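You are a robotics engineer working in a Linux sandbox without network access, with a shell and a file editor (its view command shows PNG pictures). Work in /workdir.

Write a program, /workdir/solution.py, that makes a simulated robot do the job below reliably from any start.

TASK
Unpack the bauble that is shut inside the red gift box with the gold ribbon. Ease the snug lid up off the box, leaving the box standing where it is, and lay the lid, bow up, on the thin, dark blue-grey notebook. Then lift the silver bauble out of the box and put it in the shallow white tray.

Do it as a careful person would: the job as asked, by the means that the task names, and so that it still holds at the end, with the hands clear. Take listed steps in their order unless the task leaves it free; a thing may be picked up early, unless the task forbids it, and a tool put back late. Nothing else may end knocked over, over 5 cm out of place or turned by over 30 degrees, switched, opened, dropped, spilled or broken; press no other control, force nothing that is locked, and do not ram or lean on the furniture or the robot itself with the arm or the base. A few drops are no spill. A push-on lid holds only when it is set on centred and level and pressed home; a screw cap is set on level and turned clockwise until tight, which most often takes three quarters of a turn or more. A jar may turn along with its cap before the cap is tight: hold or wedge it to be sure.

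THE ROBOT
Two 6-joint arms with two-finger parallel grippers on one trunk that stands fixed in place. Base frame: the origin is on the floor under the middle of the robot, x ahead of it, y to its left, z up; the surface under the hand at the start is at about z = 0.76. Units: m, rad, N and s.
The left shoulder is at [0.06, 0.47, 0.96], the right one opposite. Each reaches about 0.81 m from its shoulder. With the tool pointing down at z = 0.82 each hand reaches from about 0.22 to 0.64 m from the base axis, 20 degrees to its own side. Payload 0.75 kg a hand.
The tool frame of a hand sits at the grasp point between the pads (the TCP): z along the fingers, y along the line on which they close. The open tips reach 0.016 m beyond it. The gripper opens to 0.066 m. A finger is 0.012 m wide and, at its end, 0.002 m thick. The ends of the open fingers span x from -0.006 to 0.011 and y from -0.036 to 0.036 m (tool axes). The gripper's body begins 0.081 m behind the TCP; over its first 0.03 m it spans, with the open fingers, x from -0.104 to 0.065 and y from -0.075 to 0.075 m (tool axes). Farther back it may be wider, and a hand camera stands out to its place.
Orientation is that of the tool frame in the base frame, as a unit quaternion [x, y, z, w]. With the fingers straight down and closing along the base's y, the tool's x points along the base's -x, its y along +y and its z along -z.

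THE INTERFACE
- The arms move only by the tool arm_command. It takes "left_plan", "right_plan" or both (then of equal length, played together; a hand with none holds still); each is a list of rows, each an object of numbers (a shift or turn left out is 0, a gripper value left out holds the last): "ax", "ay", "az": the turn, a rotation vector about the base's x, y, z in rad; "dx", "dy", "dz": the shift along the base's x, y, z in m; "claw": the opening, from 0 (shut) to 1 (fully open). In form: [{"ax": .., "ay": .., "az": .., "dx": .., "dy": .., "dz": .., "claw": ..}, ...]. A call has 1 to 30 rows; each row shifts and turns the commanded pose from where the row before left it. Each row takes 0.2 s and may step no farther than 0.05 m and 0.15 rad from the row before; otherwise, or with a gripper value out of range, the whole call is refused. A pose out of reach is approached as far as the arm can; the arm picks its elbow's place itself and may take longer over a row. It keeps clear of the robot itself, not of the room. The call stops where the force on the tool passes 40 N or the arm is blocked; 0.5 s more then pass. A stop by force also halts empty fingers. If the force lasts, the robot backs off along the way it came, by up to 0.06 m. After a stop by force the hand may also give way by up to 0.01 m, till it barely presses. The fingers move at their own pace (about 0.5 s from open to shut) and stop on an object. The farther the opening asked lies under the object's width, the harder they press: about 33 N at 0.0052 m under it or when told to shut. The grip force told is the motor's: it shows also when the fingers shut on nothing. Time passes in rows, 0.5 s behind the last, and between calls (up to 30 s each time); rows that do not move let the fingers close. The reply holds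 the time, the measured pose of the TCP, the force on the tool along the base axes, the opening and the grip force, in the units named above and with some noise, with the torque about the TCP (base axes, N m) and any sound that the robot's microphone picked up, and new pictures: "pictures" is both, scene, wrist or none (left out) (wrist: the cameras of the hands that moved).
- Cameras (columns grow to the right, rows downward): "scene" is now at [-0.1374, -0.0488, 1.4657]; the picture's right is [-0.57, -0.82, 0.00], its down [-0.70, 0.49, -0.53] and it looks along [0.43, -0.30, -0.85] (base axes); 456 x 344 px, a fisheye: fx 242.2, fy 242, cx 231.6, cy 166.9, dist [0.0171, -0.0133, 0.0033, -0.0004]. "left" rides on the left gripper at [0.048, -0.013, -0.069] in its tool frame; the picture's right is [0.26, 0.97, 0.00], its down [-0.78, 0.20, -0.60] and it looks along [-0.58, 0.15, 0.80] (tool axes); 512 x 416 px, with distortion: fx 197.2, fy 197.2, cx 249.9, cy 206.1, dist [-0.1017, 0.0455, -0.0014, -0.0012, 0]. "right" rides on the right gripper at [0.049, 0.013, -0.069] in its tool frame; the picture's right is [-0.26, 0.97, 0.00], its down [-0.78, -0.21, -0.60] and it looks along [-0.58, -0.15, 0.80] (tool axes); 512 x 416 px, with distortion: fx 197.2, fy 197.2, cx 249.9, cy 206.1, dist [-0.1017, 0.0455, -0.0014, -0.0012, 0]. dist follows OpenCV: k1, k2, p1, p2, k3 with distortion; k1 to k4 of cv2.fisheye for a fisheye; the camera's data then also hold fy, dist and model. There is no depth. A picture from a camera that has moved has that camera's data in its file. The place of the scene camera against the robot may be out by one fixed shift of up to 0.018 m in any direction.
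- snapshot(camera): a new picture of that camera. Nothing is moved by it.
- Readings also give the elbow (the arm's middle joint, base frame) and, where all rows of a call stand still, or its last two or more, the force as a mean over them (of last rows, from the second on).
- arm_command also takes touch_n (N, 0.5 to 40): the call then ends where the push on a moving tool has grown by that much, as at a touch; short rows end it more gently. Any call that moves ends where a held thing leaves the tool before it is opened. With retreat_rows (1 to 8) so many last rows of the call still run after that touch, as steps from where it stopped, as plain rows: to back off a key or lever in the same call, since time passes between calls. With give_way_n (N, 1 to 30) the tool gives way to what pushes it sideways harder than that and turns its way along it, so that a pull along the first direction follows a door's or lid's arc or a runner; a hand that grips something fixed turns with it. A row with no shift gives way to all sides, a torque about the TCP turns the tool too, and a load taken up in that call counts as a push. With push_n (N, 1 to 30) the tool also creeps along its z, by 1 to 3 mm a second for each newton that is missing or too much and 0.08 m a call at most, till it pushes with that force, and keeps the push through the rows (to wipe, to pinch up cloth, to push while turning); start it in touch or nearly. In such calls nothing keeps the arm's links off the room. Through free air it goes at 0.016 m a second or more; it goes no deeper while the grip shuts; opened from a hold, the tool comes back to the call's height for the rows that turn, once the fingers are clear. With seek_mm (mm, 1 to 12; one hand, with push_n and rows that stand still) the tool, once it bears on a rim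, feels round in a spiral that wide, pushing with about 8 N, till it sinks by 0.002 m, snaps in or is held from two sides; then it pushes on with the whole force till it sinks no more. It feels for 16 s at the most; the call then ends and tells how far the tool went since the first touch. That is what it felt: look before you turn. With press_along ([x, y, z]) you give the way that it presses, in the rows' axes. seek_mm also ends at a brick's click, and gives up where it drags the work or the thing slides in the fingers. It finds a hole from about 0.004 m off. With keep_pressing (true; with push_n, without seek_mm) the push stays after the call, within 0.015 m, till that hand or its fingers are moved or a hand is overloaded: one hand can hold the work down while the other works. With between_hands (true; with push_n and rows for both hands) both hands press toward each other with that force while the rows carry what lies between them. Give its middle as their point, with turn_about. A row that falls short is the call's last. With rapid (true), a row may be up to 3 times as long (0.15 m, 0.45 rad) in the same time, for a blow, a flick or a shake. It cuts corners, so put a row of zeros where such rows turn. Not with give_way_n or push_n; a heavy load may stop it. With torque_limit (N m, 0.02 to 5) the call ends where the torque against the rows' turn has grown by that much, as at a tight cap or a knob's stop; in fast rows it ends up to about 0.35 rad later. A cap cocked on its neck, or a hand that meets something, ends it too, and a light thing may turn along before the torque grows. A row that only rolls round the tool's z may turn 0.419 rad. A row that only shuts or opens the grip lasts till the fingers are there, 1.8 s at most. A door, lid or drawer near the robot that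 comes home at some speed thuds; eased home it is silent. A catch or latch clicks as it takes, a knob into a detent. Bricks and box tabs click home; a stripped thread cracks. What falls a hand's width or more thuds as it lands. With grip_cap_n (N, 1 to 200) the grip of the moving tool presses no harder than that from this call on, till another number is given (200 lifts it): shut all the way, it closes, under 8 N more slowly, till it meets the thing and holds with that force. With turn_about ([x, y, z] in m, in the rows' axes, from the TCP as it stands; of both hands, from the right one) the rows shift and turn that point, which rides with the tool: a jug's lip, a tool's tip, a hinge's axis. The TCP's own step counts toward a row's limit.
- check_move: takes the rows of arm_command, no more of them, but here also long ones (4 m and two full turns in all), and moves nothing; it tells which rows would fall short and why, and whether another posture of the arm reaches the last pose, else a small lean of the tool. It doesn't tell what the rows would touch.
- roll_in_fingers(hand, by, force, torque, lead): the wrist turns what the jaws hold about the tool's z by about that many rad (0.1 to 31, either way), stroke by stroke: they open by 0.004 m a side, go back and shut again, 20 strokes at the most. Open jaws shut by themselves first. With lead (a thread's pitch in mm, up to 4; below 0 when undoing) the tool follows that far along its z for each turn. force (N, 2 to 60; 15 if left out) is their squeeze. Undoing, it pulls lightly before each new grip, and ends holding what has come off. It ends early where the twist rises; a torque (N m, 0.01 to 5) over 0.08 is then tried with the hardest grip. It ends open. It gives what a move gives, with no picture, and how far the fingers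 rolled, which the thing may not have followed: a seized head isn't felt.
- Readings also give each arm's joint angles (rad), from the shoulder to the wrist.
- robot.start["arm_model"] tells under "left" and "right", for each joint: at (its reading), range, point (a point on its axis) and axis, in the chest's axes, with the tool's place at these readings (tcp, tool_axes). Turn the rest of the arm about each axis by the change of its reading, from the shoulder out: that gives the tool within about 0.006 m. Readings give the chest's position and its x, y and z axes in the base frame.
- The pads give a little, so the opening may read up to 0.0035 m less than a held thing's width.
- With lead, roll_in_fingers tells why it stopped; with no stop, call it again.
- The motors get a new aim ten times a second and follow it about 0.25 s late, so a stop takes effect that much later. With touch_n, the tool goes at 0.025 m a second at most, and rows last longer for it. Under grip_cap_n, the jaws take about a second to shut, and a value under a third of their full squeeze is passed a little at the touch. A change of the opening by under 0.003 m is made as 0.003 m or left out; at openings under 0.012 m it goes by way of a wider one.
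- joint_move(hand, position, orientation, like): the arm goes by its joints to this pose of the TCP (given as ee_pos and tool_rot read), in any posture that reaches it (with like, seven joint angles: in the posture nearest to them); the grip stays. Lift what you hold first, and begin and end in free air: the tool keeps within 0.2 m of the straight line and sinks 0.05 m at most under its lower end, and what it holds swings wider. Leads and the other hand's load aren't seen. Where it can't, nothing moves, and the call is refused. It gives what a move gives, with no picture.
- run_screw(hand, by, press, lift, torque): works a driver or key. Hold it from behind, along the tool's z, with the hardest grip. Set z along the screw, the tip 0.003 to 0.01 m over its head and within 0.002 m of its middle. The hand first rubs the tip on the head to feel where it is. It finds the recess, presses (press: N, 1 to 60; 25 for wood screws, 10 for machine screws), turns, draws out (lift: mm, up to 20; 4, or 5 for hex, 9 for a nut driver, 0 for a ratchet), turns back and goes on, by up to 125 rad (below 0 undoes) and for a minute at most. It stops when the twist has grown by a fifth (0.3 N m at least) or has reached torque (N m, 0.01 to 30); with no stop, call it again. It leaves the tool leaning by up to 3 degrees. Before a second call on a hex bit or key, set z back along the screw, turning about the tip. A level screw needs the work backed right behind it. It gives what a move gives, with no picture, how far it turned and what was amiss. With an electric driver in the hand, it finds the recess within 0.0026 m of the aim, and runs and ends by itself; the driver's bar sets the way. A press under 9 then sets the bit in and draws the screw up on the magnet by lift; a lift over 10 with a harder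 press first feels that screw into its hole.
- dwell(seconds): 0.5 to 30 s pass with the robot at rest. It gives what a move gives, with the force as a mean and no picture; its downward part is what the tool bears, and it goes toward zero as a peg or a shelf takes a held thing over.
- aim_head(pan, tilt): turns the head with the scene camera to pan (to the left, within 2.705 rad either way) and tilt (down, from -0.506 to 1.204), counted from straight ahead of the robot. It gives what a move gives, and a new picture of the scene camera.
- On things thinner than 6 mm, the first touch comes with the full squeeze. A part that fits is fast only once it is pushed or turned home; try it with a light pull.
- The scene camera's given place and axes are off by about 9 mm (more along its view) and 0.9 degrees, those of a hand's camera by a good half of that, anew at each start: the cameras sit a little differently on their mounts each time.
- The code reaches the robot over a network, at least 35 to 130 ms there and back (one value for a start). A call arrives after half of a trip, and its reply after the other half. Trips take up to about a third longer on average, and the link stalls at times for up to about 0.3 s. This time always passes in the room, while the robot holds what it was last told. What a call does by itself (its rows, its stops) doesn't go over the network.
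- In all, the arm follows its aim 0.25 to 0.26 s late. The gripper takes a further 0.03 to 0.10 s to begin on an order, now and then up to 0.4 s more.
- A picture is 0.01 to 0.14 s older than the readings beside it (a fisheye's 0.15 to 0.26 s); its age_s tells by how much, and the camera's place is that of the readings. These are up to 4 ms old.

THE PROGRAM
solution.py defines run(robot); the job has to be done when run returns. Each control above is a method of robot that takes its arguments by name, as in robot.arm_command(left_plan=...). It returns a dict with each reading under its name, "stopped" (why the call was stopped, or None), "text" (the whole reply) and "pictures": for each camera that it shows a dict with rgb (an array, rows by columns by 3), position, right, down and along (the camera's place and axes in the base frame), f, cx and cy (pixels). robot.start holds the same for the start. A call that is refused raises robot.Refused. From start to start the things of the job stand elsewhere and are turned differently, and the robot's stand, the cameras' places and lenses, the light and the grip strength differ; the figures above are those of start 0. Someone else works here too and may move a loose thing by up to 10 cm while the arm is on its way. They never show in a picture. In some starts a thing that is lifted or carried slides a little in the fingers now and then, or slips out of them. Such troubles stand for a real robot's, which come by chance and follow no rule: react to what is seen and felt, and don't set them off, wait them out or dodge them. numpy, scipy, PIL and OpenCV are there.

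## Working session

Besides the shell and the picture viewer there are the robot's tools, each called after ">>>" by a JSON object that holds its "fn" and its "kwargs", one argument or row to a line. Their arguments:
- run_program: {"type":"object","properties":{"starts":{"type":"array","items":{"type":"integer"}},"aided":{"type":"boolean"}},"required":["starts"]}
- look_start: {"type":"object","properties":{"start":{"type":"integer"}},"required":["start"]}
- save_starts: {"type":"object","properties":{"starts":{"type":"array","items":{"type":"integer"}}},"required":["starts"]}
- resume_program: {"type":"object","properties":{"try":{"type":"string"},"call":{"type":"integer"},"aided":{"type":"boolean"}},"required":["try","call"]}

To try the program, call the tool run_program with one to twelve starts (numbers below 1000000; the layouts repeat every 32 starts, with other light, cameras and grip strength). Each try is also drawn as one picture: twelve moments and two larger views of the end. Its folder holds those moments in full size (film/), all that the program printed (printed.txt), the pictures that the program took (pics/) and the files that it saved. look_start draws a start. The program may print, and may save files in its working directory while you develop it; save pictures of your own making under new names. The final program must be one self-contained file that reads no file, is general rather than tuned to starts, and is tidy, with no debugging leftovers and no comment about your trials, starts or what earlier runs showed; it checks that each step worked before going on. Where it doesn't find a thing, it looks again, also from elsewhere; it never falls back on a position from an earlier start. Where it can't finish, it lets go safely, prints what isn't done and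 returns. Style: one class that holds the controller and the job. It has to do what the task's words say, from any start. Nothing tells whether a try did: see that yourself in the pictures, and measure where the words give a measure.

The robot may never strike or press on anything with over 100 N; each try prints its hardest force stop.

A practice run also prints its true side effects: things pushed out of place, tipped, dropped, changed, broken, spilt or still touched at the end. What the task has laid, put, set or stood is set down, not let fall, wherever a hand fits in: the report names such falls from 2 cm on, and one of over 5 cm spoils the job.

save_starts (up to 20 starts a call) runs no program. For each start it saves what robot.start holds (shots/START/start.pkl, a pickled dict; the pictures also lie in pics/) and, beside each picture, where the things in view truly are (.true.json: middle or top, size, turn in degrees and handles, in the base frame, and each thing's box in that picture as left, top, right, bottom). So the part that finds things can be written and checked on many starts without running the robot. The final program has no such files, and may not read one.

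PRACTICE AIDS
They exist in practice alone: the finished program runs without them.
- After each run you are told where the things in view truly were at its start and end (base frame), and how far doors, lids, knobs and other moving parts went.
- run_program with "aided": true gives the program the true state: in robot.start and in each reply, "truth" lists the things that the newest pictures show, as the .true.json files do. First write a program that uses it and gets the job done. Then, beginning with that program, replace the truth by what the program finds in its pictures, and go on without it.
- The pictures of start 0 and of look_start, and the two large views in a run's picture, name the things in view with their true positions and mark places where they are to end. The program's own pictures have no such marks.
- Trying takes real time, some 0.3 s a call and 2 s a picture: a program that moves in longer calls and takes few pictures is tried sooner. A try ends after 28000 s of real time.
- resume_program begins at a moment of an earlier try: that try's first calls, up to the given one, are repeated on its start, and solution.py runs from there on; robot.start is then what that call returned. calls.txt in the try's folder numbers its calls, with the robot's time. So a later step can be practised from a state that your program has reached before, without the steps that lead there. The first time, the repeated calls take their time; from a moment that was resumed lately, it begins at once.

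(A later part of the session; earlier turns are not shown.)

```bash
cd /workdir && wc -l main.py dev.py && sed -n 1,420p main.py
```

```text
  845 main.py
   33 dev.py
  878 total
"""Unpack the bauble: the box's lid goes onto the notebook, then the bauble into the tray."""
import cv2
import numpy as np
from scipy.spatial.transform import Rotation


class Unpacker:
    """Controller and job. Poses are 4 x 4 matrices; a thing's origin lies under its middle.

    The head camera finds the things. The hand cameras, calibrated on the fingers that they
    see, steer the grasps. The left hand moves the lid and the right hand the bauble.
    """

    SIDES = {'left': 1, 'right': -1}
    JOINTS = [0, 1, 3, 4, 5, 6]
    FULL_OPENING = 0.066

    TABLE = 0.76
    BOX_HEIGHT = 0.097
    BOX_INSIDE = 0.0635
    LID_SEAT = 0.071
    LID_HALF = 0.0695
    LID_HEIGHT = 0.028
    NOTEBOOK_HEIGHT = 0.012
    FLOOR_HEIGHT = 0.004
    RADIUS = 0.0293
    KNOT = np.array([0.0, 0.0, 0.042])

    HEAD_POSES = [(0.0, 0.75), (0.3, 0.6), (-0.3, 0.6), (0.0, 1.0)]
    WORK_MIDDLE, WORK_SPAN = (0.43, 0.0), (0.23, 0.66)
    GOOD_MATCH = 0.55
    ATTEMPTS = 5

    # Outline of one open finger, and the camera that sees it, in the right hand's tool frame.
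    FINGER = np.array([[0.0184, 0.0513, -0.0253], [0.0094, 0.033, 0.018],
                       [-0.0007, 0.033, 0.018], [-0.0155, 0.0368, -0.0253]])
    CAMERA = np.array([0.0478, 0.0127, -0.068])

    # What things look like: blocks (half length, half width, foot, top), painted one over the
    # other and cut off at the table, each with the weights that it gives to the colour layers of a picture.
    PATTERNS = {
        'lid': [((0.088, 0.088, -0.1, 0.029), {'red': -1.5}),
                ((0.0655, 0.0655, -0.1, 0.0), {'red': 1}),
                ((0.0695, 0.0695, 0.0, 0.029), {'red': 1}),
                ((0.0695, 0.009, 0.029, 0.029), {'red': -1, 'gold': 1}),
                ((0.008, 0.045, 0.035, 0.05), {'red': -1, 'gold': 1})],
        'box': [((0.083, 0.083, 0.0, 0.097), {'red': -0.5, 'plain': -1}),
                ((0.0655, 0.0655, 0.0, 0.097), {'red': 1}),
                ((0.0635, 0.0635, 0.097, 0.097), {'red': -0.5, 'plain': 0.5})],
        'notebook': [((0.13, 0.099, 0.0, 0.012), {'dark': -1.5}),
                     ((0.105, 0.074, 0.0, 0.012), {'dark': 1})],
        'tray': [((0.135, 0.09, 0.0, 0.02), {'pale': -1.5}),
                 ((0.1125, 0.0675, 0.0, 0.02), {'pale': 1})],
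        'bauble': [((0.042, 0.042, 0.01, 0.05), {'new': -0.5}),
                   ((0.021, 0.021, 0.02, 0.04), {'new': 1})],
    }

    def __init__(self, robot):
        self.robot = robot
        self.state = robot.start
        self.lean = {hand: np.eye(3) for hand in self.SIDES}
        self.mount = {}
        self.scene_shift = np.zeros(3)
        self.table_edge = 0.0
        self.lid_heights = [self.LID_SEAT]
        self.places = {}
        self.taken_at = {}

    # Geometry

    @staticmethod
    def frame(position=(0, 0, 0), turn=(0, 0, 0)):
        pose = np.eye(4)
        pose[:3, :3] = cv2.Rodrigues(np.asarray(turn, float))[0]
        pose[:3, 3] = position
        return pose

    @staticmethod
    def apply(pose, points):
        return np.asarray(points, float) @ pose[:3, :3].T + pose[:3, 3]

    @staticmethod
    def difference(goal, pose):
        """Shift and rotation vector that take the pose to the goal."""
        turn = Rotation.from_matrix(goal[:3, :3] @ pose[:3, :3].T).as_rotvec()
        return np.r_[goal[:3, 3] - pose[:3, 3], turn]

    @staticmethod
    def heading(pose):
        return np.arctan2(-pose[0, 1], pose[1, 1])

    @staticmethod
    def block(length, width, foot, top):
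        return np.array([[x, y, z] for x in (-length, length) for y in (-width, width)
                         for z in (foot, top)])

    def turned(self, pose, turn, pivot):
        return self.frame(pivot, turn) @ self.frame(-np.asarray(pivot)) @ pose

    def downward(self, position, yaw, tilt=0.0):
        """Tool pose with the fingers down; a tilt leans the hand so that its camera comes on top."""
        return self.frame(position, (0, 0, yaw)) @ self.frame(turn=(0, np.pi + tilt, 0))

    def tool(self, hand):
        """The tool's pose as read, corrected by the lean that the hand's camera has shown."""
        pose = self.frame(self.state[hand + '_ee_pos'])
        pose[:3, :3] = self.lean[hand] @ Rotation.from_quat(self.state[hand + '_tool_rot']).as_matrix()
        return pose

    # Pictures

    @staticmethod
    def camera_pose(picture):
        pose = np.eye(4)
        pose[:3] = np.c_[picture['right'], picture['down'], picture['along'], picture['position']]
        pose[:3, :3] = Rotation.from_matrix(pose[:3, :3]).as_matrix()
        return pose

    @staticmethod
    def project(view, points):
        local = (np.asarray(points, float) - view['pose'][:3, 3]) @ view['pose'][:3, :3]
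        depth = np.maximum(local[..., 2], 1e-3)
        x, y = local[..., 0] / depth, local[..., 1] / depth
        r2, k = x * x + y * y, view['dist']
        if view['model'] == 'fisheye':
            r = np.sqrt(r2) + 1e-9
            a = np.arctan(r)
            gain = a * (1 + a**2 * (k[0] + a**2 * (k[1] + a**2 * (k[2] + a**2 * k[3])))) / r
            u, v = x * gain, y * gain
        else:
            gain = 1 + r2 * (k[0] + r2 * (k[1] + r2 * k[4]))
            u = x * gain + 2 * k[2] * x * y + k[3] * (r2 + 2 * x * x)
            v = y * gain + k[2] * (r2 + 2 * y * y) + 2 * k[3] * x * y
        pixels = np.stack([view['f'] * u + view['cx'], view['fy'] * v + view['cy']], -1)
        return np.clip(pixels, -5000, 5000)

    @staticmethod
    def sample(image, pixels, border=cv2.BORDER_CONSTANT):
        grid = pixels.reshape(-1, pixels.shape[-2], 2).astype(np.float32)
        values = cv2.remap(image, grid, None, cv2.INTER_LINEAR, borderMode=border)
        return values.reshape(pixels.shape[:-1] + image.shape[2:])

    def plane(self, middle, span, cell, height):
        """Grid of points on a level plane; rows run along y and columns along x."""
        x, y = (middle[i] + cell * np.arange(-round(span[i] / cell), round(span[i] / cell) + 1)
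                for i in (0, 1))
        return np.stack(np.broadcast_arrays(x[None], y[:, None], height), -1)

    def look(self, camera):
        return self.view(camera, self.robot.snapshot(camera=camera)['pictures'][camera])

    def view(self, camera, picture):
        """The picture with its camera's pose and its colour layers (-1 to 1, 0 where hidden)."""
        view = dict(picture, rgb=cv2.GaussianBlur(picture['rgb'].astype(np.float32), (0, 0), 0.7))
        if camera == 'scene':
            view['pose'] = self.frame(self.scene_shift) @ self.camera_pose(picture)
            view['seen'] = self.clear_of_arms(view)
        else:
            view['pose'] = self.tool(camera) @ self.mount[camera]
            view['seen'] = self.clear_of_fingers(view, camera)
        r, g, b = cv2.split(view['rgb'])
        total, value, cyan = r + g + b + 30, view['rgb'].max(2), (g - r) / (g + r + 20)
        spots = self.project(view, self.plane((0.42, 0), (0.14, 0.5), 0.01, self.TABLE))
        tint, light, seen = (self.sample(image, spots) for image in (cyan, value, view['seen']))
        table = (seen > 0.9) & (tint >= np.percentile(tint, 75) / 2)
        tint, light = (np.median(tint[table]), np.median(light[table])) if table.any() else (0.1, 180)
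        red = ((r - 2 * g + b) / total - 0.09) / 0.04
        dark = (0.62 - value / light) / 0.1
        plain = np.minimum((0.45 - cyan / max(tint, 0.03)) / 0.25, -red)
        gold = np.minimum(((g - b) / total - 0.09) / 0.04, 1 - cyan / 0.03)
        layers = {'red': red, 'gold': gold, 'plain': plain,
                  'dark': np.minimum(dark, -red), 'pale': np.minimum(plain, -dark)}
        view.update({name: np.clip(layer, -1, 1).astype(np.float32) for name, layer in layers.items()})
        return view

    def clear_of_arms(self, view):
        seen = np.ones(view['rgb'].shape[:2], np.float32)
        for hand, side in self.SIDES.items():
            tool, elbow = self.tool(hand), self.state[hand + '_elbow']
            tips, body, wrist = self.apply(tool, [[0, 0, -0.005], [-0.02, 0, -0.105], [0, 0, -0.2]])
            shoulder = self.shoulder(hand)
            jaws = self.state[hand + '_gripper_width'] / 2 + 0.018
            for a, b, thin, thick in ((tips, body, jaws, 0.095), (body, wrist, 0.09, 0.05),
                                      (wrist, elbow, 0.05, 0.06), (elbow, shoulder, 0.07, 0.07)):
                centres = np.linspace(a, b, 10)
                radii = np.linspace(thin, thick, 10) / np.linalg.norm(centres - view['pose'][:3, 3], axis=1)
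                for pixel, radius in zip(self.project(view, centres), radii * view['f']):
                    cv2.circle(seen, np.int32(pixel), int(radius), 0.0, -1)
        return seen

    def clear_of_fingers(self, view, hand):
        seen = np.ones(view['rgb'].shape[:2], np.float32)
        for finger in self.fingers(hand):
            a, b, c, d = self.project(view, self.apply(self.tool(hand), finger))
            wedge = np.int32([b + 6 * (a - b), b, c, c + 6 * (d - c)])
            cv2.fillPoly(seen, [wedge], 0.0)
        return cv2.erode(seen, np.ones((7, 7), np.uint8))

    def hide(self, view, pose, size):
        """Marks what lies behind this block as not seen."""
        pixels = self.project(view, self.apply(pose, self.block(*size)))
        cv2.fillConvexPoly(view['seen'], cv2.convexHull(np.int32(pixels)), 0.0)

    def fingers(self, hand):
        closed = (self.FULL_OPENING - self.state[hand + '_gripper_width']) / 2
        return [(self.FINGER - [0, closed, 0]) * [1, side, 1] for side in (1, -1)]

    def shoulder(self, hand):
        return np.add(self.robot.start['arm_model'][hand]['point'][1], self.state['chest position'])

    # Finding things

    def match(self, view, thing, middle, span, cell, yaws):
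        """Best level pose of the thing's pattern near the middle, and its score from 0 to 1.

        What should show and what should not are scored apart, over the parts that are seen.
        """
        parts, eye = self.PATTERNS[thing], view['pose'][:3, 3]
        height = middle[2] + parts[0][0][3]
        reach = round(0.19 / cell)
        grid = self.plane(middle, np.add(span, reach * cell), cell, height)
        pixels = self.project(view, grid)
        names = sorted({name for _, weights in parts for name in weights})
        seen = self.sample(view['seen'], pixels)
        if thing in ('notebook', 'tray'):
            seen[grid[..., 0] < self.table_edge + self.scene_shift[0] + 0.01] = 0
        maps = np.dstack([self.sample(view[name], pixels) * seen for name in names])
        best = (None, -np.inf)
        for yaw in yaws:
            pose = self.frame(middle, (0, 0, yaw))
            kernel = np.zeros((2 * reach + 1, 2 * reach + 1, len(names)), np.float32)
            for size, weights in parts:
                rays = np.maximum(self.apply(pose, self.block(*size)), (-np.inf, -np.inf, self.TABLE)) - eye
                spots = (eye + rays * (height - eye[2]) / rays[:, 2:] - middle)[:, :2] / cell + reach
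                cv2.fillConvexPoly(kernel, cv2.convexHull(np.int32(np.round(spots * 16))),
                                   [float(weights.get(name, 0)) for name in names], shift=4)
            scores = 1
            for half in (np.maximum(kernel, 0), np.minimum(kernel, 0)):
                weight = np.abs(half).sum(2)
                judged = 0.85 * cv2.matchTemplate(seen, weight, cv2.TM_CCORR) + 0.15 * weight.sum()
                agreement = cv2.matchTemplate(maps, half, cv2.TM_CCORR) / judged
                scores = scores * np.sqrt(np.maximum(agreement, 0))
            _, score, _, (column, row) = cv2.minMaxLoc(scores)
            if score > best[1]:
                pose[:2, 3] = grid[row + reach, column + reach, :2]
                best = (pose, score)
        return best

    def scan(self, view, thing, middle, span):
        """Coarse search at every turn, then a fine one around the best place."""
        rough, _ = self.match(view, thing, middle, span, 0.005, np.radians(np.arange(0, 180, 7.5)))
        yaws = self.heading(rough) + np.radians(np.arange(-8, 9, 2))
        return self.match(view, thing, rough[:3, 3], (0.025, 0.025), 0.0025, yaws)

    def trace(self, view, pose, chains):
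        """Points along chains of corners, with their pixels and the outward directions there."""
        points, ahead, inner = [], [], []
        for chain in chains:
            for a, b in zip(chain, chain[1:]):
                shares = np.linspace(0.1, 0.9, 2 + int(np.linalg.norm(b - a) / 0.007))[:, None]
                points.extend(a + (b - a) * shares)
                ahead.extend(a + (b - a) * (shares + 0.01))
                inner.extend([chain.mean(0)] * len(shares))
        pixels, ahead, inner = (self.project(view, self.apply(pose, p)) for p in (points, ahead, inner))
        normals = (ahead - pixels)[:, ::-1] * [1, -1]
        normals /= np.linalg.norm(normals, axis=1, keepdims=True) + 1e-9
        normals *= np.sign(((pixels - inner) * normals).sum(1, keepdims=True))
        return np.array(points), pixels, normals

    def fit(self, view, image, contrast, chains, pose, pivot, slack, reaches):
        """Lays the chains on edges where the image rises outward by the contrast or more.

        The pose may turn about the pivot by about the slack. Returns it with the share of
        the outline that lies on an edge.
        """
        def placed(x):
            return self.frame(x[:3]) @ self.turned(pose, x[3:], pivot)

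        x, prior = np.zeros(6), np.diag(0.4 / np.r_[[0.02] * 3, [slack] * 3])
        for reach in reaches:
            points, pixels, normals = self.trace(view, placed(x), chains)
            steps = np.arange(-reach - 1, reach + 1.01, 0.25)
            lines = pixels[:, None] + normals[:, None] * steps[:, None]
            profiles = self.sample(image, lines, cv2.BORDER_REPLICATE)
            rises = (profiles[:, 8:] - profiles[:, :-8]) * self.sample(view['seen'], lines[:, 4:-4])
            targets = pixels + normals * steps[4:-4][rises.argmax(1), None]
            found = rises.max(1) > contrast

            def misses(x):
                return ((self.project(view, self.apply(placed(x), points)) - targets) * normals).sum(1)

            for _ in range(4):
                miss = misses(x)
                slopes = np.array([(misses(x + 1e-5 * e) - miss) / 1e-5 for e in np.eye(6)]).T
                weights = found / np.sqrt(1 + (miss / (0.2 * reach))**2)
                x = x - np.linalg.lstsq(np.vstack([slopes * weights[:, None], prior]),
                                        np.r_[miss * weights, prior @ x], rcond=None)[0]
        return placed(x), np.mean(found & (np.abs(misses(x)) < 1.5))

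    def calibrate(self, hand, picture):
        """Finds the camera's true place on the hand from the outline of the open fingers."""
        mount = np.linalg.inv(self.tool(hand)) @ self.camera_pose(picture)
        mount[:3, 3] = self.CAMERA * [1, -self.SIDES[hand], 1]
        image = cv2.GaussianBlur(np.sqrt(picture['rgb'].max(2).astype(np.float32)), (0, 0), 0.7)
        view = dict(picture, pose=mount, seen=np.ones_like(image))
        fingers = self.fingers(hand)
        points, _, normals = self.trace(view, np.eye(4), fingers)
        shifts = np.mgrid[-8:9, -8:9, -8:9].reshape(3, -1).T * 0.002
        pixels = self.project(view, points + shifts[:, None])
        steps = self.sample(image, pixels + 3 * normals) - self.sample(image, pixels - 3 * normals)
        rough = self.frame(shifts[np.minimum(steps, 4).mean(1).argmax()])
        pose, support = self.fit(view, image, 1.2, fingers, rough, mount[:3, 3], 0.008, (8, 5, 3, 3))
        self.mount[hand] = np.linalg.inv(pose) @ mount
        return support

    def fit_lid(self, view, lid):
        corners = self.block(self.LID_HALF, self.LID_HALF, 0, self.LID_HEIGHT)
        local = self.apply(np.linalg.inv(view['pose']) @ lid, corners)
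        order = cv2.convexHull(np.float32(local[:, :2] / local[:, 2:]), returnPoints=False).ravel()
        outline = corners[np.r_[order, order[0]]]
        image = view['rgb'][..., 1] - view['rgb'][..., 0]
        return self.fit(view, image, 10, [outline], lid, lid[:3, 3], 0.1, (18, 12, 8, 5, 3, 3))

    def fit_box(self, view, box):
        half = self.BOX_INSIDE
        rim = self.block(half, half, 0, self.BOX_HEIGHT)[[1, 3, 7, 5, 1]]
        image = view['rgb'][..., 0] - view['rgb'][..., 1]
        pivot = self.apply(box, [0, 0, self.BOX_HEIGHT])
        return self.fit(view, image, 3, [rim], box, pivot, 0.1, (14, 10, 6, 4, 3, 3))

    def fit_bauble(self, view, centre, span):
        """The sphere near this centre whose outline runs best along edges, and its score."""
        shade = np.log(view['rgb'] + 15)
        slopes = np.stack([cv2.Sobel(shade, cv2.CV_32F, i, 1 - i) / 8 for i in (1, 0)], -1)
        slopes = (slopes * view['seen'][..., None, None]).reshape(*shade.shape[:2], 6)
        eye, angles = view['pose'][:3, 3], np.linspace(0, 2 * np.pi, 72, endpoint=False)
        for reach, cell, lift in ((span, 0.0015, 0.005), (0.002, 0.0005, 0.002), (0.001, 0.0003, 0.001)):
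            rays = self.plane(centre, (reach, reach), cell, centre[2]).reshape(-1, 3) - eye
            distance = np.linalg.norm(centre - eye)
            rays = np.concatenate([rays * (1 + i * lift / distance) for i in (-1, 0, 1)])
            distance = np.linalg.norm(rays, axis=1, keepdims=True)
            u = np.cross(rays, view['pose'][:3, 1])
            u /= np.linalg.norm(u, axis=1, keepdims=True)
            v = np.cross(rays / distance, u)
            ring = u[:, None] * np.cos(angles)[:, None] + v[:, None] * np.sin(angles)[:, None]
            spread = self.RADIUS / np.sqrt(1 - (self.RADIUS / distance[:, None])**2)
            pixels = self.project(view, eye + rays[:, None] + ring * spread)
            normals = np.float32(pixels - pixels.mean(1, keepdims=True))
            normals /= np.linalg.norm(normals, axis=2, keepdims=True)
            across, along = 0, 0
            for colour in range(3):
                slope = self.sample(np.ascontiguousarray(slopes[..., 2 * colour:2 * colour + 2]), pixels)
                across = across + np.abs((slope * normals).sum(2))
                along = along + np.abs(slope[..., 0] * normals[..., 1] - slope[..., 1] * normals[..., 0])
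            scores = ((across - along) / (across + along + 0.04)).mean(1)
            centre = eye + rays[scores.argmax()]
        return centre, scores.max()

    def find_table_edge(self, view):
        """The x from which on the table's colour prevails; the dark floor lies before it."""
        grid = self.plane((0.24, 0), (0.16, 0.45), 0.004, self.TABLE)
        other = self.sample(np.maximum(view['plain'], view['dark']) * view['seen'], self.project(view, grid))
        return np.median(grid[0, np.cumsum(other - 0.5, 1).argmax(1), 0])

    def search(self, view, thing, middle, span):
        """Scans at each height at which the thing may stand."""
        heights = self.lid_heights if thing == 'lid' else [0]
        return max((self.scan(view, thing, np.r_[middle[:2], self.TABLE + height], span)
                    for height in heights), key=lambda result: result[1])

    def lookouts(self):
        """Views of the table: by the head as it stands, by the head turned, then by each hand."""
        yield self.look('scene')
        for pan, tilt in self.HEAD_POSES[1:] + self.HEAD_POSES[:1]:
            self.state = self.robot.aim_head(pan=pan, tilt=tilt)
            yield self.look('scene')
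        for hand, side in self.SIDES.items():
            if self.state[hand + '_grasp_force'] < 3:
                self.swing(hand, self.downward((0.36, 0.12 * side, 1.06), side * np.pi / 2, 0.35))
                view = self.look(hand)
                self.park(hand)
                yield view

    def find(self, thing):
        for view in self.lookouts():
            pose, score = self.search(view, thing, self.WORK_MIDDLE, self.WORK_SPAN)
            if score > self.GOOD_MATCH:
                self.places[thing] = pose
                return pose
        raise RuntimeError(f'the {thing} was not found')

    def has_moved(self, view, thing):
        """Tells whether a thing, which may be partly hidden, is now clearly somewhere else."""
        old = self.places[thing]
        _, stay = self.match(view, thing, old[:3, 3], (0.005, 0.005), 0.0025, [self.heading(old)])
        pose, score = self.scan(view, thing, old[:3, 3], (0.12, 0.12))
        moved = score > max(stay + 0.15, self.GOOD_MATCH) and np.linalg.norm((pose - old)[:2, 3]) > 0.012
        if moved:
            self.places[thing] = pose
        return moved

    def sight(self, hand, thing, pose, span=0.0):
        """Measures the lid or box by a hand camera. Its seeming tilt shows the hand's own lean."""
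        view = self.look(hand)
        if span:
            pose, score = self.search(view, thing, pose[:3, 3], (span, span))
            if score < 0.35:
                return None
        pose, support = (self.fit_lid if thing == 'lid' else self.fit_box)(view, pose)
        if support < 0.5:
            return None
        tilt = np.cross(pose[:3, 2], (0, 0, 1))
        lean = self.frame(turn=tilt)[:3, :3] @ self.lean[hand]
        if Rotation.from_matrix(lean).magnitude() < 0.15:
            self.lean[hand] = lean
            pose = self.turned(pose, tilt, self.state[hand + '_ee_pos'])
        return pose

    def align_scene(self, thing, measured):
        """Shifts the head camera, and all that it found, to agree with a hand camera."""
```

```bash
cd /workdir && sed -n 420,900p main.py
```

```text
        """Shifts the head camera, and all that it found, to agree with a hand camera."""
        x, y, z = (measured - self.places[thing])[:3, 3]
        shift = np.array([x, y, 0])
        if abs(z) < 0.02 and np.linalg.norm(self.scene_shift + shift) < 0.055:
            self.scene_shift += shift
            self.places = {name: self.frame(shift) @ pose for name, pose in self.places.items()}

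    def box_range(self, view):
        """Level distance from the head camera to the box's nearest foot; it grows if the box rises."""
        grid = self.plane(self.places['lid'][:2, 3], (0.13, 0.13), 0.002, self.TABLE)
        red = self.sample(view['red'] * view['seen'], self.project(view, grid)) > 0
        ranges = np.linalg.norm(grid[red][:, :2] - view['pose'][:2, 3], axis=1)
        return np.percentile(ranges, 2) if ranges.size else np.nan

    # Arms

    def forward(self, hand, joints):
        """Tool pose and Jacobian at these joint angles."""
        model, chest = self.robot.start['arm_model'][hand], self.state['chest position']
        pose, axes, points = np.eye(4), [], []
        for angle, i in zip(joints, self.JOINTS):
            point, axis = np.add(model['point'][i], chest), np.array(model['axis'][i])
            axes.append(pose[:3, :3] @ axis)
            points.append(self.apply(pose, point))
            pose = pose @ self.turned(np.eye(4), axis * (angle - model['at'][i]), point)
        tool = self.frame(np.add(model['tcp'], chest))
        tool[:3, :3] = np.transpose(model['tool_axes'])
        pose = pose @ tool
        return pose, np.hstack([np.cross(axes, pose[:3, 3] - points), axes]).T

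    def inverse(self, hand, pose, joints=None):
        """Joint angles that reach the pose with room to spare, or None."""
        model = self.robot.start['arm_model'][hand]
        if joints is None:
            x, y, _ = pose[:3, 3] - self.shoulder(hand)
            azimuth, sense = np.arctan2(y, x), model['axis'][0][2]
            roll = (azimuth - self.heading(pose) + np.pi) % (2 * np.pi) - np.pi
            joints = np.array([sense * azimuth, 0.3, 1.2, 0, 1.5, sense * roll])
        scale = np.repeat([1, 0.2], 3)
        for _ in range(25):
            reached, slopes = self.forward(hand, joints)
            miss, slopes = self.difference(pose, reached) * scale, slopes * scale[:, None]
            if np.linalg.norm(miss) < 3e-4:
                low, high = np.array(model['range'])[self.JOINTS].T
                low[[2, 4]] = 0.33, 0.2
                return joints if np.all((joints > low + 0.08) & (joints < high - 0.06)) else None
            step = slopes.T @ np.linalg.solve(slopes @ slopes.T + 1e-4 * np.eye(6), miss)
            joints = joints + step * min(1, 0.4 / np.abs(step).max())
        return None

    def passable(self, hand, route):
        """Tells whether the arm can go straight from pose to pose of the route."""
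        joints = self.inverse(hand, route[0])
        for a, b in zip(route, route[1:]):
            for step in np.outer((0.25, 0.5, 0.75, 1), self.difference(b, a)):
                if joints is not None:
                    pose = self.frame(step[:3]) @ self.turned(a, step[3:], a[:3, 3])
                    joints = self.inverse(hand, pose, joints)
        return joints is not None

    def choose(self, hand, routes, aim):
        for route in routes:
            if self.passable(hand, route):
                return route
        raise RuntimeError(f'the {hand} hand cannot reach the {aim}')

    def command(self, hand, steps, opening=None, **options):
        """Plays rows of shifts and turns; tells whether they ran to their end."""
        rows = [dict(zip(('dx', 'dy', 'dz', 'ax', 'ay', 'az'), map(float, step))) for step in steps]
        if opening is not None:
            rows[0]['claw'] = opening
        for first in range(0, len(rows), 30):
            self.state = self.robot.arm_command(**{hand + '_plan': rows[first:first + 30]}, **options)
            if self.state['stopped']:
                return False
        return True

    def move(self, hand, goal, stride=0.02, **options):
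        """Straight move by what is missing to the goal, so that the arm's lag is made up for."""
        way = self.difference(goal, self.tool(hand))
        count = 1 + int(max(np.linalg.norm(way[:3]) / stride, np.linalg.norm(way[3:]) / 0.1))
        return self.command(hand, [way / count] * count, **options)

    def rise(self, hand, height, stride=0.01):
        return self.move(hand, self.frame((0, 0, height)) @ self.tool(hand), stride)

    def swing(self, hand, goal):
        """Moves the empty hand through free air with all joints turning evenly."""
        start, end = np.array(self.state[hand + '_joint angles'])[self.JOINTS], self.inverse(hand, goal)
        if end is None:
            raise RuntimeError(f'a pose is out of reach for the {hand} hand')
        last, steps = self.forward(hand, start)[0], []
        for i, joints in enumerate(np.linspace(start, end, 201)):
            pose = self.forward(hand, joints)[0]
            step = self.difference(pose, last)
            if i == 200 or np.linalg.norm(step[:3]) > 0.028 or np.linalg.norm(step[3:]) > 0.11:
                last = pose
                steps.append(step)
        return self.command(hand, steps)

    def park(self, hand):
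        """Takes the empty hand up and out to its side, clear of the head camera's view."""
        if self.state[hand + '_ee_pos'][2] < 0.92:
            self.rise(hand, 0.96 - self.state[hand + '_ee_pos'][2])
        side = self.SIDES[hand]
        self.lean[hand] = np.eye(3)
        home = self.downward((0.33, 0.44 * side, 1.06), 1.2 * side)
        if np.linalg.norm(self.difference(home, self.tool(hand))[:3]) > 0.04:
            self.swing(hand, home)
        self.open(hand, self.FULL_OPENING)

    def open(self, hand, width):
        for _ in range(3):
            if self.state[hand + '_gripper_width'] > width - 0.0025:
                return
            self.command(hand, np.zeros((2, 6)), opening=width / self.FULL_OPENING)

    def grip(self, hand, force):
        self.command(hand, np.zeros((6, 6)), opening=0.0, grip_cap_n=force)
        self.taken_at[hand] = self.tool(hand)
        return self.holds(hand)

    def holds(self, hand):
        narrow, wide = (0.008, 0.024) if hand == 'left' else (0.052, 0.063)
        return narrow < self.state[hand + '_gripper_width'] < wide and self.state[hand + '_grasp_force'] > 3

    def set_down(self, hand):
        """Lowers what the hand holds till it rests, eases off and opens; False if it was lost."""
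        force, lag = self.state[hand + '_contact_force'][2], 0.0
        for _ in range(30):
            height = self.state[hand + '_ee_pos'][2]
            self.command(hand, [(0, 0, -0.001, 0, 0, 0)] * 2)
            lag = max(0.0, 0.8 * lag + 0.002 - (height - self.state[hand + '_ee_pos'][2]))
            push = self.state[hand + '_contact_force'][2] - force
            if not self.holds(hand):
                return False
            if lag > 0.004 or push > 6 or (push > 3.5 and lag > 0.0015):
                break
        else:
            raise RuntimeError(f'nothing was felt under what the {hand} hand holds')
        self.command(hand, [(0, 0, lag + 0.005, 0, 0, 0)])
        self.open(hand, min(self.state[hand + '_gripper_width'] + 0.022, self.FULL_OPENING))
        self.rise(hand, 0.06, 0.005)
        return True

    # The lid

    def knot_route(self, lid, yaw, tilt):
        """Poses to look at the lid, to pinch its knot across the bow and to hold it lifted."""
        grasp = lid @ self.downward(self.KNOT, yaw, tilt) @ self.frame((0, 0, -0.009))
        hover = self.frame((0, 0, 0.07)) @ grasp @ self.frame((0, 0, -0.03))
        hover[2, 3] = max(hover[2, 3], 0.95)
        return [hover, grasp, self.frame((0, 0, 0.05)) @ grasp]

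    def take_lid(self):
        """Pinches the lid's knot. Returns the lid's pose, or None if that did not work."""
        lid = self.places['lid']
        hover, _, _ = self.choose('left', self.knot_routes(lid), 'lid')
        self.swing('left', hover)
        if self.has_moved(self.look('scene'), 'lid'):
            return None
        lid = self.sight('left', 'lid', lid, span=0.08)
        if lid is None:
            return None
        self.align_scene('lid', lid)
        _, grasp, _ = self.choose('left', self.knot_routes(lid), 'lid')
        grasp = np.linalg.inv(lid) @ grasp
        for height in (0.045, 0.018, 0.005, 0, 0, 0, 0):
            if not self.move('left', self.frame((0, 0, height)) @ lid @ grasp, 0.008):
                return None
            lid = self.sight('left', 'lid', lid)
            if lid is None:
                return None
            miss = self.difference(lid @ grasp, self.tool('left'))
            if np.linalg.norm(miss[:2]) < 0.003 and miss[2] > -0.0012:
                break
        return lid if self.grip('left', 200) else None

    def knot_routes(self, lid):
        return (self.knot_route(lid, yaw, tilt) for tilt in np.radians(range(30, 61, 5))
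                for yaw in (np.pi / 2, -np.pi / 2))

    def ease_lid_off(self, lid):
        """Draws the lid up slowly, so that the box stays; tells whether the lid is free and held."""
        start, foot = self.tool('left'), self.box_range(self.look('scene'))
        on_box = lid[2, 3] > self.TABLE + self.LID_SEAT / 2
        clear = 0.043 if on_box else 0.02
        self.lid_heights = [self.NOTEBOOK_HEIGHT / 2, self.LID_SEAT, self.BOX_HEIGHT]
        for _ in range(10):
            way = self.difference(start, self.tool('left'))
            if -way[2] > clear or not self.holds('left'):
                break
            self.command('left', [np.r_[way[:2] / 2, 0.014, 0, 0, 0] / 10] * 10)
        if on_box and self.holds('left') and self.box_range(self.look('scene')) > foot + 0.015:
            self.move('left', self.frame((0, 0, 0.008)) @ start, 0.004)
            self.set_down('left')
        return self.holds('left')

    def held_lid(self, grip):
        """The tool's pose in the frame of the lid that it holds, measured anew."""
        tool = self.tool('left')
        lid, support = self.fit_lid(self.look('left'), tool @ np.linalg.inv(grip))
        return np.linalg.inv(lid) @ tool if support > 0.4 else grip

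    def laying_routes(self, grip):
        """Ways over the box's rim to the notebook, square with it where possible, least turn first."""
        tool, book = self.tool('left'), self.places['notebook']
        lid = tool @ np.linalg.inv(grip)
        square = (self.heading(book) - self.heading(lid) + np.pi / 4) % (np.pi / 2) - np.pi / 4
        turns = sorted(square + np.pi / 2 * np.arange(-1, 2), key=abs) + [0, 0.4, -0.4, 0.8, -0.8]
        carry = self.TABLE + self.BOX_HEIGHT + 0.02
        for turn in turns:
            yaw = (0, 0, self.heading(lid) + turn)
            yield [self.frame((0, 0, max(0, carry - lid[2, 3]))) @ tool] + [
                self.frame((*book[:2, 3], height), yaw) @ grip
                for height in (carry, self.TABLE + 0.05, self.TABLE + self.NOTEBOOK_HEIGHT + 0.011)]

    def lay_lid(self, grip):
        """Carries the lid to the notebook and sets it down; False if it was lost on the way."""
        for _ in range(self.ATTEMPTS):
            grip = self.held_lid(grip)
            route = self.choose('left', self.laying_routes(grip), 'notebook')
            for pose in route[:-1]:
                self.move('left', pose)
                if not self.holds('left'):
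                    return False
                view = self.look('scene')
                self.hide(view, self.tool('left') @ np.linalg.inv(grip), (0.08, 0.08, -0.005, 0.035))
                if self.has_moved(view, 'notebook'):
                    break
            else:
                self.move('left', route[-1] @ np.linalg.inv(grip) @ self.held_lid(grip), 0.006)
                return self.holds('left') and self.set_down('left')
        raise RuntimeError('the notebook does not stay in its place')

    def lid_is_on_notebook(self):
        view = self.look('scene')
        middle = self.apply(self.places['notebook'], (0, 0, self.NOTEBOOK_HEIGHT))
        lid, score = self.scan(view, 'lid', middle, (0.1, 0.1))
        self.hide(view, lid, (0.075, 0.075, 0, 0.035))
        self.has_moved(view, 'notebook')
        x, y, _ = self.apply(np.linalg.inv(self.places['notebook']), lid[:3, 3])
        return score > self.GOOD_MATCH and abs(x) < 0.05 and abs(y) < 0.03

    def move_lid(self):
        self.find('notebook')
        for _ in range(self.ATTEMPTS):
            self.find('lid')
            lid = self.take_lid()
            laid = False
            if lid is not None:
                grip = np.linalg.inv(lid) @ self.tool('left')
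                laid = self.ease_lid_off(lid) and self.lay_lid(grip)
            self.open('left', 0.036)
            self.park('left')
            if laid and self.lid_is_on_notebook():
                return
        raise RuntimeError('the lid could not be moved')

    # The bauble

    def bauble_routes(self, centre, yaws):
        """Poses to look at the bauble from, to wait over it and to grip it; most upright first."""
        for tilt in np.radians(range(8, 41, 4)):
            for yaw in yaws:
                grasp = self.downward(centre, yaw, tilt) @ self.frame((0, 0, -0.007))
                over = self.frame((0, 0, 0.06)) @ grasp @ self.frame((0, 0, -0.055))
                hover = self.downward(centre + (0, 0, 0.12), yaw, 1.25 * tilt) @ self.frame((0, 0, -0.06))
                yield [hover, over, grasp]

    def wall_headings(self, box, centre):
        """Headings that keep the jaws square with the box, those with most room beside the bauble first."""
        offset = centre - box[:3, 3]
        yaws = self.heading(box) + np.pi / 2 * np.arange(4)
        across = np.abs(offset[1] * np.cos(yaws) - offset[0] * np.sin(yaws))
        return yaws[across < across.min() + 0.005]

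    def bauble_in_box(self):
        """Looks into the box from above. Returns the bauble's centre and headings for the hand."""
        for _ in range(self.ATTEMPTS):
            box = self.places['box']
            centre = self.apply(box, (0, 0, self.FLOOR_HEIGHT + self.RADIUS))
            hover, _, _ = self.choose('right', self.bauble_routes(centre, self.wall_headings(box, centre)), 'box')
            self.swing('right', hover)
            if self.has_moved(self.look('scene'), 'box'):
                continue
            box = self.sight('right', 'box', box, span=0.06)
            if box is None:
                self.park('right')
                self.find('box')
                continue
            self.align_scene('box', box)
            middle = self.apply(box, (0, 0, self.FLOOR_HEIGHT + self.RADIUS))
            centre, score = self.fit_bauble(self.look('right'), middle, 0.036)
            return (centre, self.wall_headings(box, centre)) if score > 0.3 else None
        raise RuntimeError('the box could not be made out from above')

    def stray_bauble(self, before):
        """Looks for a bauble that got away. Returns its centre and headings for the hand."""
        view = self.look('scene')
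        change = view['rgb'] * np.median(before['rgb']) / np.median(view['rgb']) - before['rgb']
        view['new'] = np.clip((np.abs(change).max(2) - 14) / 8, -1, 1).astype(np.float32)
        self.hide(view, self.places['box'], (0.07, 0.07, 0, self.BOX_HEIGHT))
        spot, score = self.match(view, 'bauble', np.r_[self.WORK_MIDDLE, self.TABLE], self.WORK_SPAN, 0.004, [0])
        if score < 0.3:
            return None
        centre = self.apply(spot, (0, 0, self.RADIUS))
        x, y, _ = self.places['box'][:3, 3] - centre
        yaws = np.arctan2(y, x) + np.radians([0, 180, 30, -30, 150, 210, 90, -90])
        hover, _, _ = self.choose('right', self.bauble_routes(centre, yaws), 'bauble')
        self.swing('right', hover)
        centre, score = self.fit_bauble(self.look('right'), centre, 0.05)
        return (centre, [self.heading(hover), *yaws]) if score > 0.3 else None

    def take_bauble(self, centre, yaws):
        """Grips the bauble around its middle and lifts it clear of the box's rim."""
        hover, over, grasp = self.choose('right', self.bauble_routes(centre, yaws), 'bauble')
        if np.linalg.norm(self.difference(hover, self.tool('right'))[3:]) > 0.5:
            self.swing('right', hover)
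        up = (over - grasp)[:3, 3]
        for share in (1, 0.55, 0.25):
            if not self.move('right', self.frame(share * up) @ grasp, 0.008):
                return False
            seen, score = self.fit_bauble(self.look('right'), centre, 0.014)
            if score < 0.25:
                return False
            grasp, centre = self.frame(seen - centre) @ grasp, seen
        for share in (0.08, 0):
            if not self.move('right', self.frame(share * up) @ grasp, 0.004):
                return False
        if self.grip('right', 14):
            self.move('right', self.frame(1.15 * up) @ grasp, 0.008)
        return self.holds('right')

    def tray_routes(self):
        """Ways over the box's rim into the tray, to a spot that leaves the hand room beside the box."""
        tool, tray = self.tool('right'), self.places['tray']
        spots = self.apply(tray, [(0, 0, 0), (0.035, 0, 0), (-0.035, 0, 0)])
        x, y, _ = max(spots, key=lambda spot: min(0.2, np.linalg.norm(spot - self.places['box'][:3, 3])))
        carry = self.TABLE + self.BOX_HEIGHT + self.RADIUS + 0.027
        rest = self.TABLE + self.FLOOR_HEIGHT + self.RADIUS + 0.007
        for turn in (0, 0.4, -0.4, 0.8, -0.8, 1.2, -1.2):
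            for tilt in (0.15, 0, 0.35):
                yield [self.frame((0, 0, max(0, carry - tool[2, 3]))) @ tool] + [
                    self.downward((x, y, height), self.heading(tool) + turn, tilt)
                    for height in (carry, rest + 0.04, rest + 0.011)]

    def put_bauble(self):
        """Carries the bauble to the tray and sets it down; False if it was lost on the way."""
        for _ in range(self.ATTEMPTS):
            route = self.choose('right', self.tray_routes(), 'tray')
            for pose in route[:-1]:
                self.move('right', pose)
                if not self.holds('right'):
                    return False
                if self.has_moved(self.look('scene'), 'tray'):
                    break
            else:
                self.move('right', route[-1], 0.006)
                return self.holds('right') and self.set_down('right')
        raise RuntimeError('the tray does not stay in its place')

    def bauble_is_in_tray(self):
        self.rise('right', 0.07)
        tray = self.places['tray']
        view, height = self.look('right'), self.FLOOR_HEIGHT + self.RADIUS
        centre, score = max((self.fit_bauble(view, self.apply(tray, (x, 0, height)), 0.045)
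                             for x in (-0.05, 0, 0.05)), key=lambda result: result[1])
        self.park('right')
        self.has_moved(self.look('scene'), 'tray')
        x, y, _ = self.apply(np.linalg.inv(self.places['tray']), centre)
        return score > 0.3 and abs(x) < 0.1 and abs(y) < 0.055

    def move_bauble(self):
        self.find('tray')
        self.find('box')
        before = self.look('scene')
        for attempt in range(self.ATTEMPTS):
            found = (attempt and self.stray_bauble(before)) or self.bauble_in_box()
            if found and self.take_bauble(*found) and self.put_bauble() and self.bauble_is_in_tray():
                return
            self.open('right', self.FULL_OPENING)
            self.park('right')
        raise RuntimeError('the bauble could not be moved')

    # The job

    def prepare(self):
        for hand in self.SIDES:
            self.park(hand)
            if self.calibrate(hand, self.robot.snapshot(camera=hand)['pictures'][hand]) < 0.6:
                self.swing(hand, self.downward((0.45, 0.3 * self.SIDES[hand], 1.0), 0, 0))
                self.calibrate(hand, self.robot.snapshot(camera=hand)['pictures'][hand])
                self.park(hand)
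        pan, tilt = self.HEAD_POSES[0]
        self.state = self.robot.aim_head(pan=pan, tilt=tilt)
        self.table_edge = self.find_table_edge(self.look('scene'))

    def let_go(self):
        """Puts what a hand still holds back where it was taken, and clears the hands away."""
        for hand in self.SIDES:
            if self.holds(hand):
                above = self.taken_at[hand].copy()
                above[2, 3] = 0.93
                self.rise(hand, max(0, above[2, 3] - self.state[hand + '_ee_pos'][2]))
                self.move(hand, above)
                self.move(hand, self.frame((0, 0, 0.03)) @ self.taken_at[hand], 0.008)
                self.set_down(hand)
            self.open(hand, self.FULL_OPENING)
            self.park(hand)

    def unpack(self):
        undone = ['the lid is not on the notebook', 'the bauble is not in the tray']
        try:
            self.prepare()
            for step in (self.move_lid, self.move_bauble):
                step()
                undone.pop(0)
            print('Done: the lid lies on the notebook and the bauble in the tray.')
        except (RuntimeError, self.robot.Refused) as trouble:
            print(f"Not done, as {trouble}: {' and '.join(undone)}.")
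            self.let_go()


def run(robot):
    Unpacker(robot).unpack()
```

```bash
cd /workdir && cat dev.py ed.py notes.py sl.py off.py
```

```text
import pickle as _pk, functools as _ft
class _Proxy:
    def __init__(s, r): s._r = r; s.start = r.start; s.Refused = r.Refused; s.log = [('start', None, r.start)]; s.notes = []
    def __getattr__(s, n):
        def f(**k):
            o = getattr(s._r, n)(**k); s.log.append((n, k, o)); return o
        return f
def _short(v):
    if isinstance(v, np.ndarray) and v.shape == (4, 4):
        return f"<{' '.join(f'{a*1000:.0f}' for a in v[:3,3])} h{np.degrees(Unpacker.heading(v)):.0f} t{np.degrees(np.arccos(min(1,abs(v[2,2])))):.1f}>"
    if isinstance(v, np.ndarray): return str(np.round(v, 3).tolist())
    if isinstance(v, (float, np.floating)): return f'{v:.3f}'
    if isinstance(v, (tuple, list)): return '(' + ','.join(_short(a) for a in v) + ')'
    if isinstance(v, dict) or hasattr(v, '__next__'): return '.'
    return str(v)
def run(robot):
    P = _Proxy(robot); U = Unpacker(P)
    def wrap(n):
        g = getattr(U, n)
        def f(*a, **k):
            r = g(*a, **k); P.notes.append((len(P.log) - 1, n, [x for x in a if isinstance(x, str)], _short(r))); return r
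        setattr(U, n, f)
    for n in _WATCH:
        if hasattr(U, n): wrap(n)
    if '_hook' in globals(): _hook(U, P)
    try: U.unpack()
    finally:
        for n, k, o in P.log:
            for p in (o.get('pictures') or {}).values(): p['rgb'] = np.asarray(p['rgb'])
        _pk.dump(P.log, open('log.pkl', 'wb')); _pk.dump(P.notes, open('notes.pkl', 'wb'))
_WATCH = 'calibrate find scan has_moved sight fit_lid fit_box fit_bauble box_range choose set_down take_lid ease_lid_off lay_lid lid_is_on_notebook bauble_in_box stray_bauble take_bauble put_bauble bauble_is_in_tray'.split()
s=open('main.py').read()
def rep(a,b):
    global s
    assert s.count(a)==1,(s.count(a),a)
    s=s.replace(a,b)
def cut(a,b,new=''):
    global s
    i=s.index(a);j=s.index(b,i);s=s[:i]+new+s[j:]
def done(): open('main.py','w').write(s)
import sys,pickle,numpy as np
d=f'runs/{sys.argv[1]}/';L=pickle.load(open(d+'log.pkl','rb'));N=pickle.load(open(d+'notes.pkl','rb'))
a,b=(int(sys.argv[2]),int(sys.argv[3])) if len(sys.argv)>3 else (0,9999)
for i,n,args,r in N:
    if a<=i<=b: print(i,n,*args,r[:150])
import sys,pickle,numpy as np
from lib import *
L=pickle.load(open(f'runs/{sys.argv[1]}/log.pkl','rb'));a,b=int(sys.argv[2]),int(sys.argv[3]);h=sys.argv[4];names=sys.argv[5:]
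for i in range(a,min(b+1,len(L))):
    n,k,o=L[i]
    s=f'{i} {n[:4]}'
    if h+'_ee_pos' in o:
        R=Rot.from_quat(o[h+'_tool_rot']).as_matrix()
        s+=f" t{o['t']:.0f} p{(np.array(o[h+'_ee_pos'])*1000).round().astype(int)} Fz{o[h+'_contact_force'][2]} w{o[h+'_gripper_width']*1000:.1f} g{o[h+'_grasp_force']:.0f}"
    for t in o.get('truth',[]):
        if 'centre' in t and any(t['name'].endswith(x) for x in names): s+=f" |{t['name'][-3:]} {[round(v*1000) for v in t['centre']]} {t['yaw']:.0f} {t['tilt']}"
    if o.get('pictures'): s+=' pic'
    if o['stopped']: s+=' STOP'
    print(s.replace(', ',' '))
import pickle,glob,numpy as np,cv2,time,importlib,sys
import main
from main import Unpacker,Rotation
from mont import mont
np.set_printoptions(precision=1,suppress=True,linewidth=200)
class Fake:
    def __init__(s,o): s.start=o
def load(f):
    L=pickle.load(open(f,'rb'));U=Unpacker(Fake(L[0][2]));return L,U
NAMES={'lid':'box lid','box':'gift box','notebook':'notebook','tray':'weighing tray','bauble':'bauble'}
def truth(U,L,i,thing):
    for j in range(i,-1,-1):
        for t in L[j][2].get('truth',[]):
            if t['name']==NAMES[thing] and 'centre' in t:
                p=np.array(t['centre'],float)
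                if thing!='bauble': p[2]-=t['size'][2]/2
                return U.frame(p,(0,0,np.radians(t['yaw'])))
def err(U,a,b,mod=180):
    return np.r_[(a[:3,3]-b[:3,3])*1000,(np.degrees(U.heading(a)-U.heading(b))+mod/2)%mod-mod/2]
```

```bash
cd /workdir && cat main.py dev.py > solution.py && python -c "import solution"
```

```text
(no output)
```

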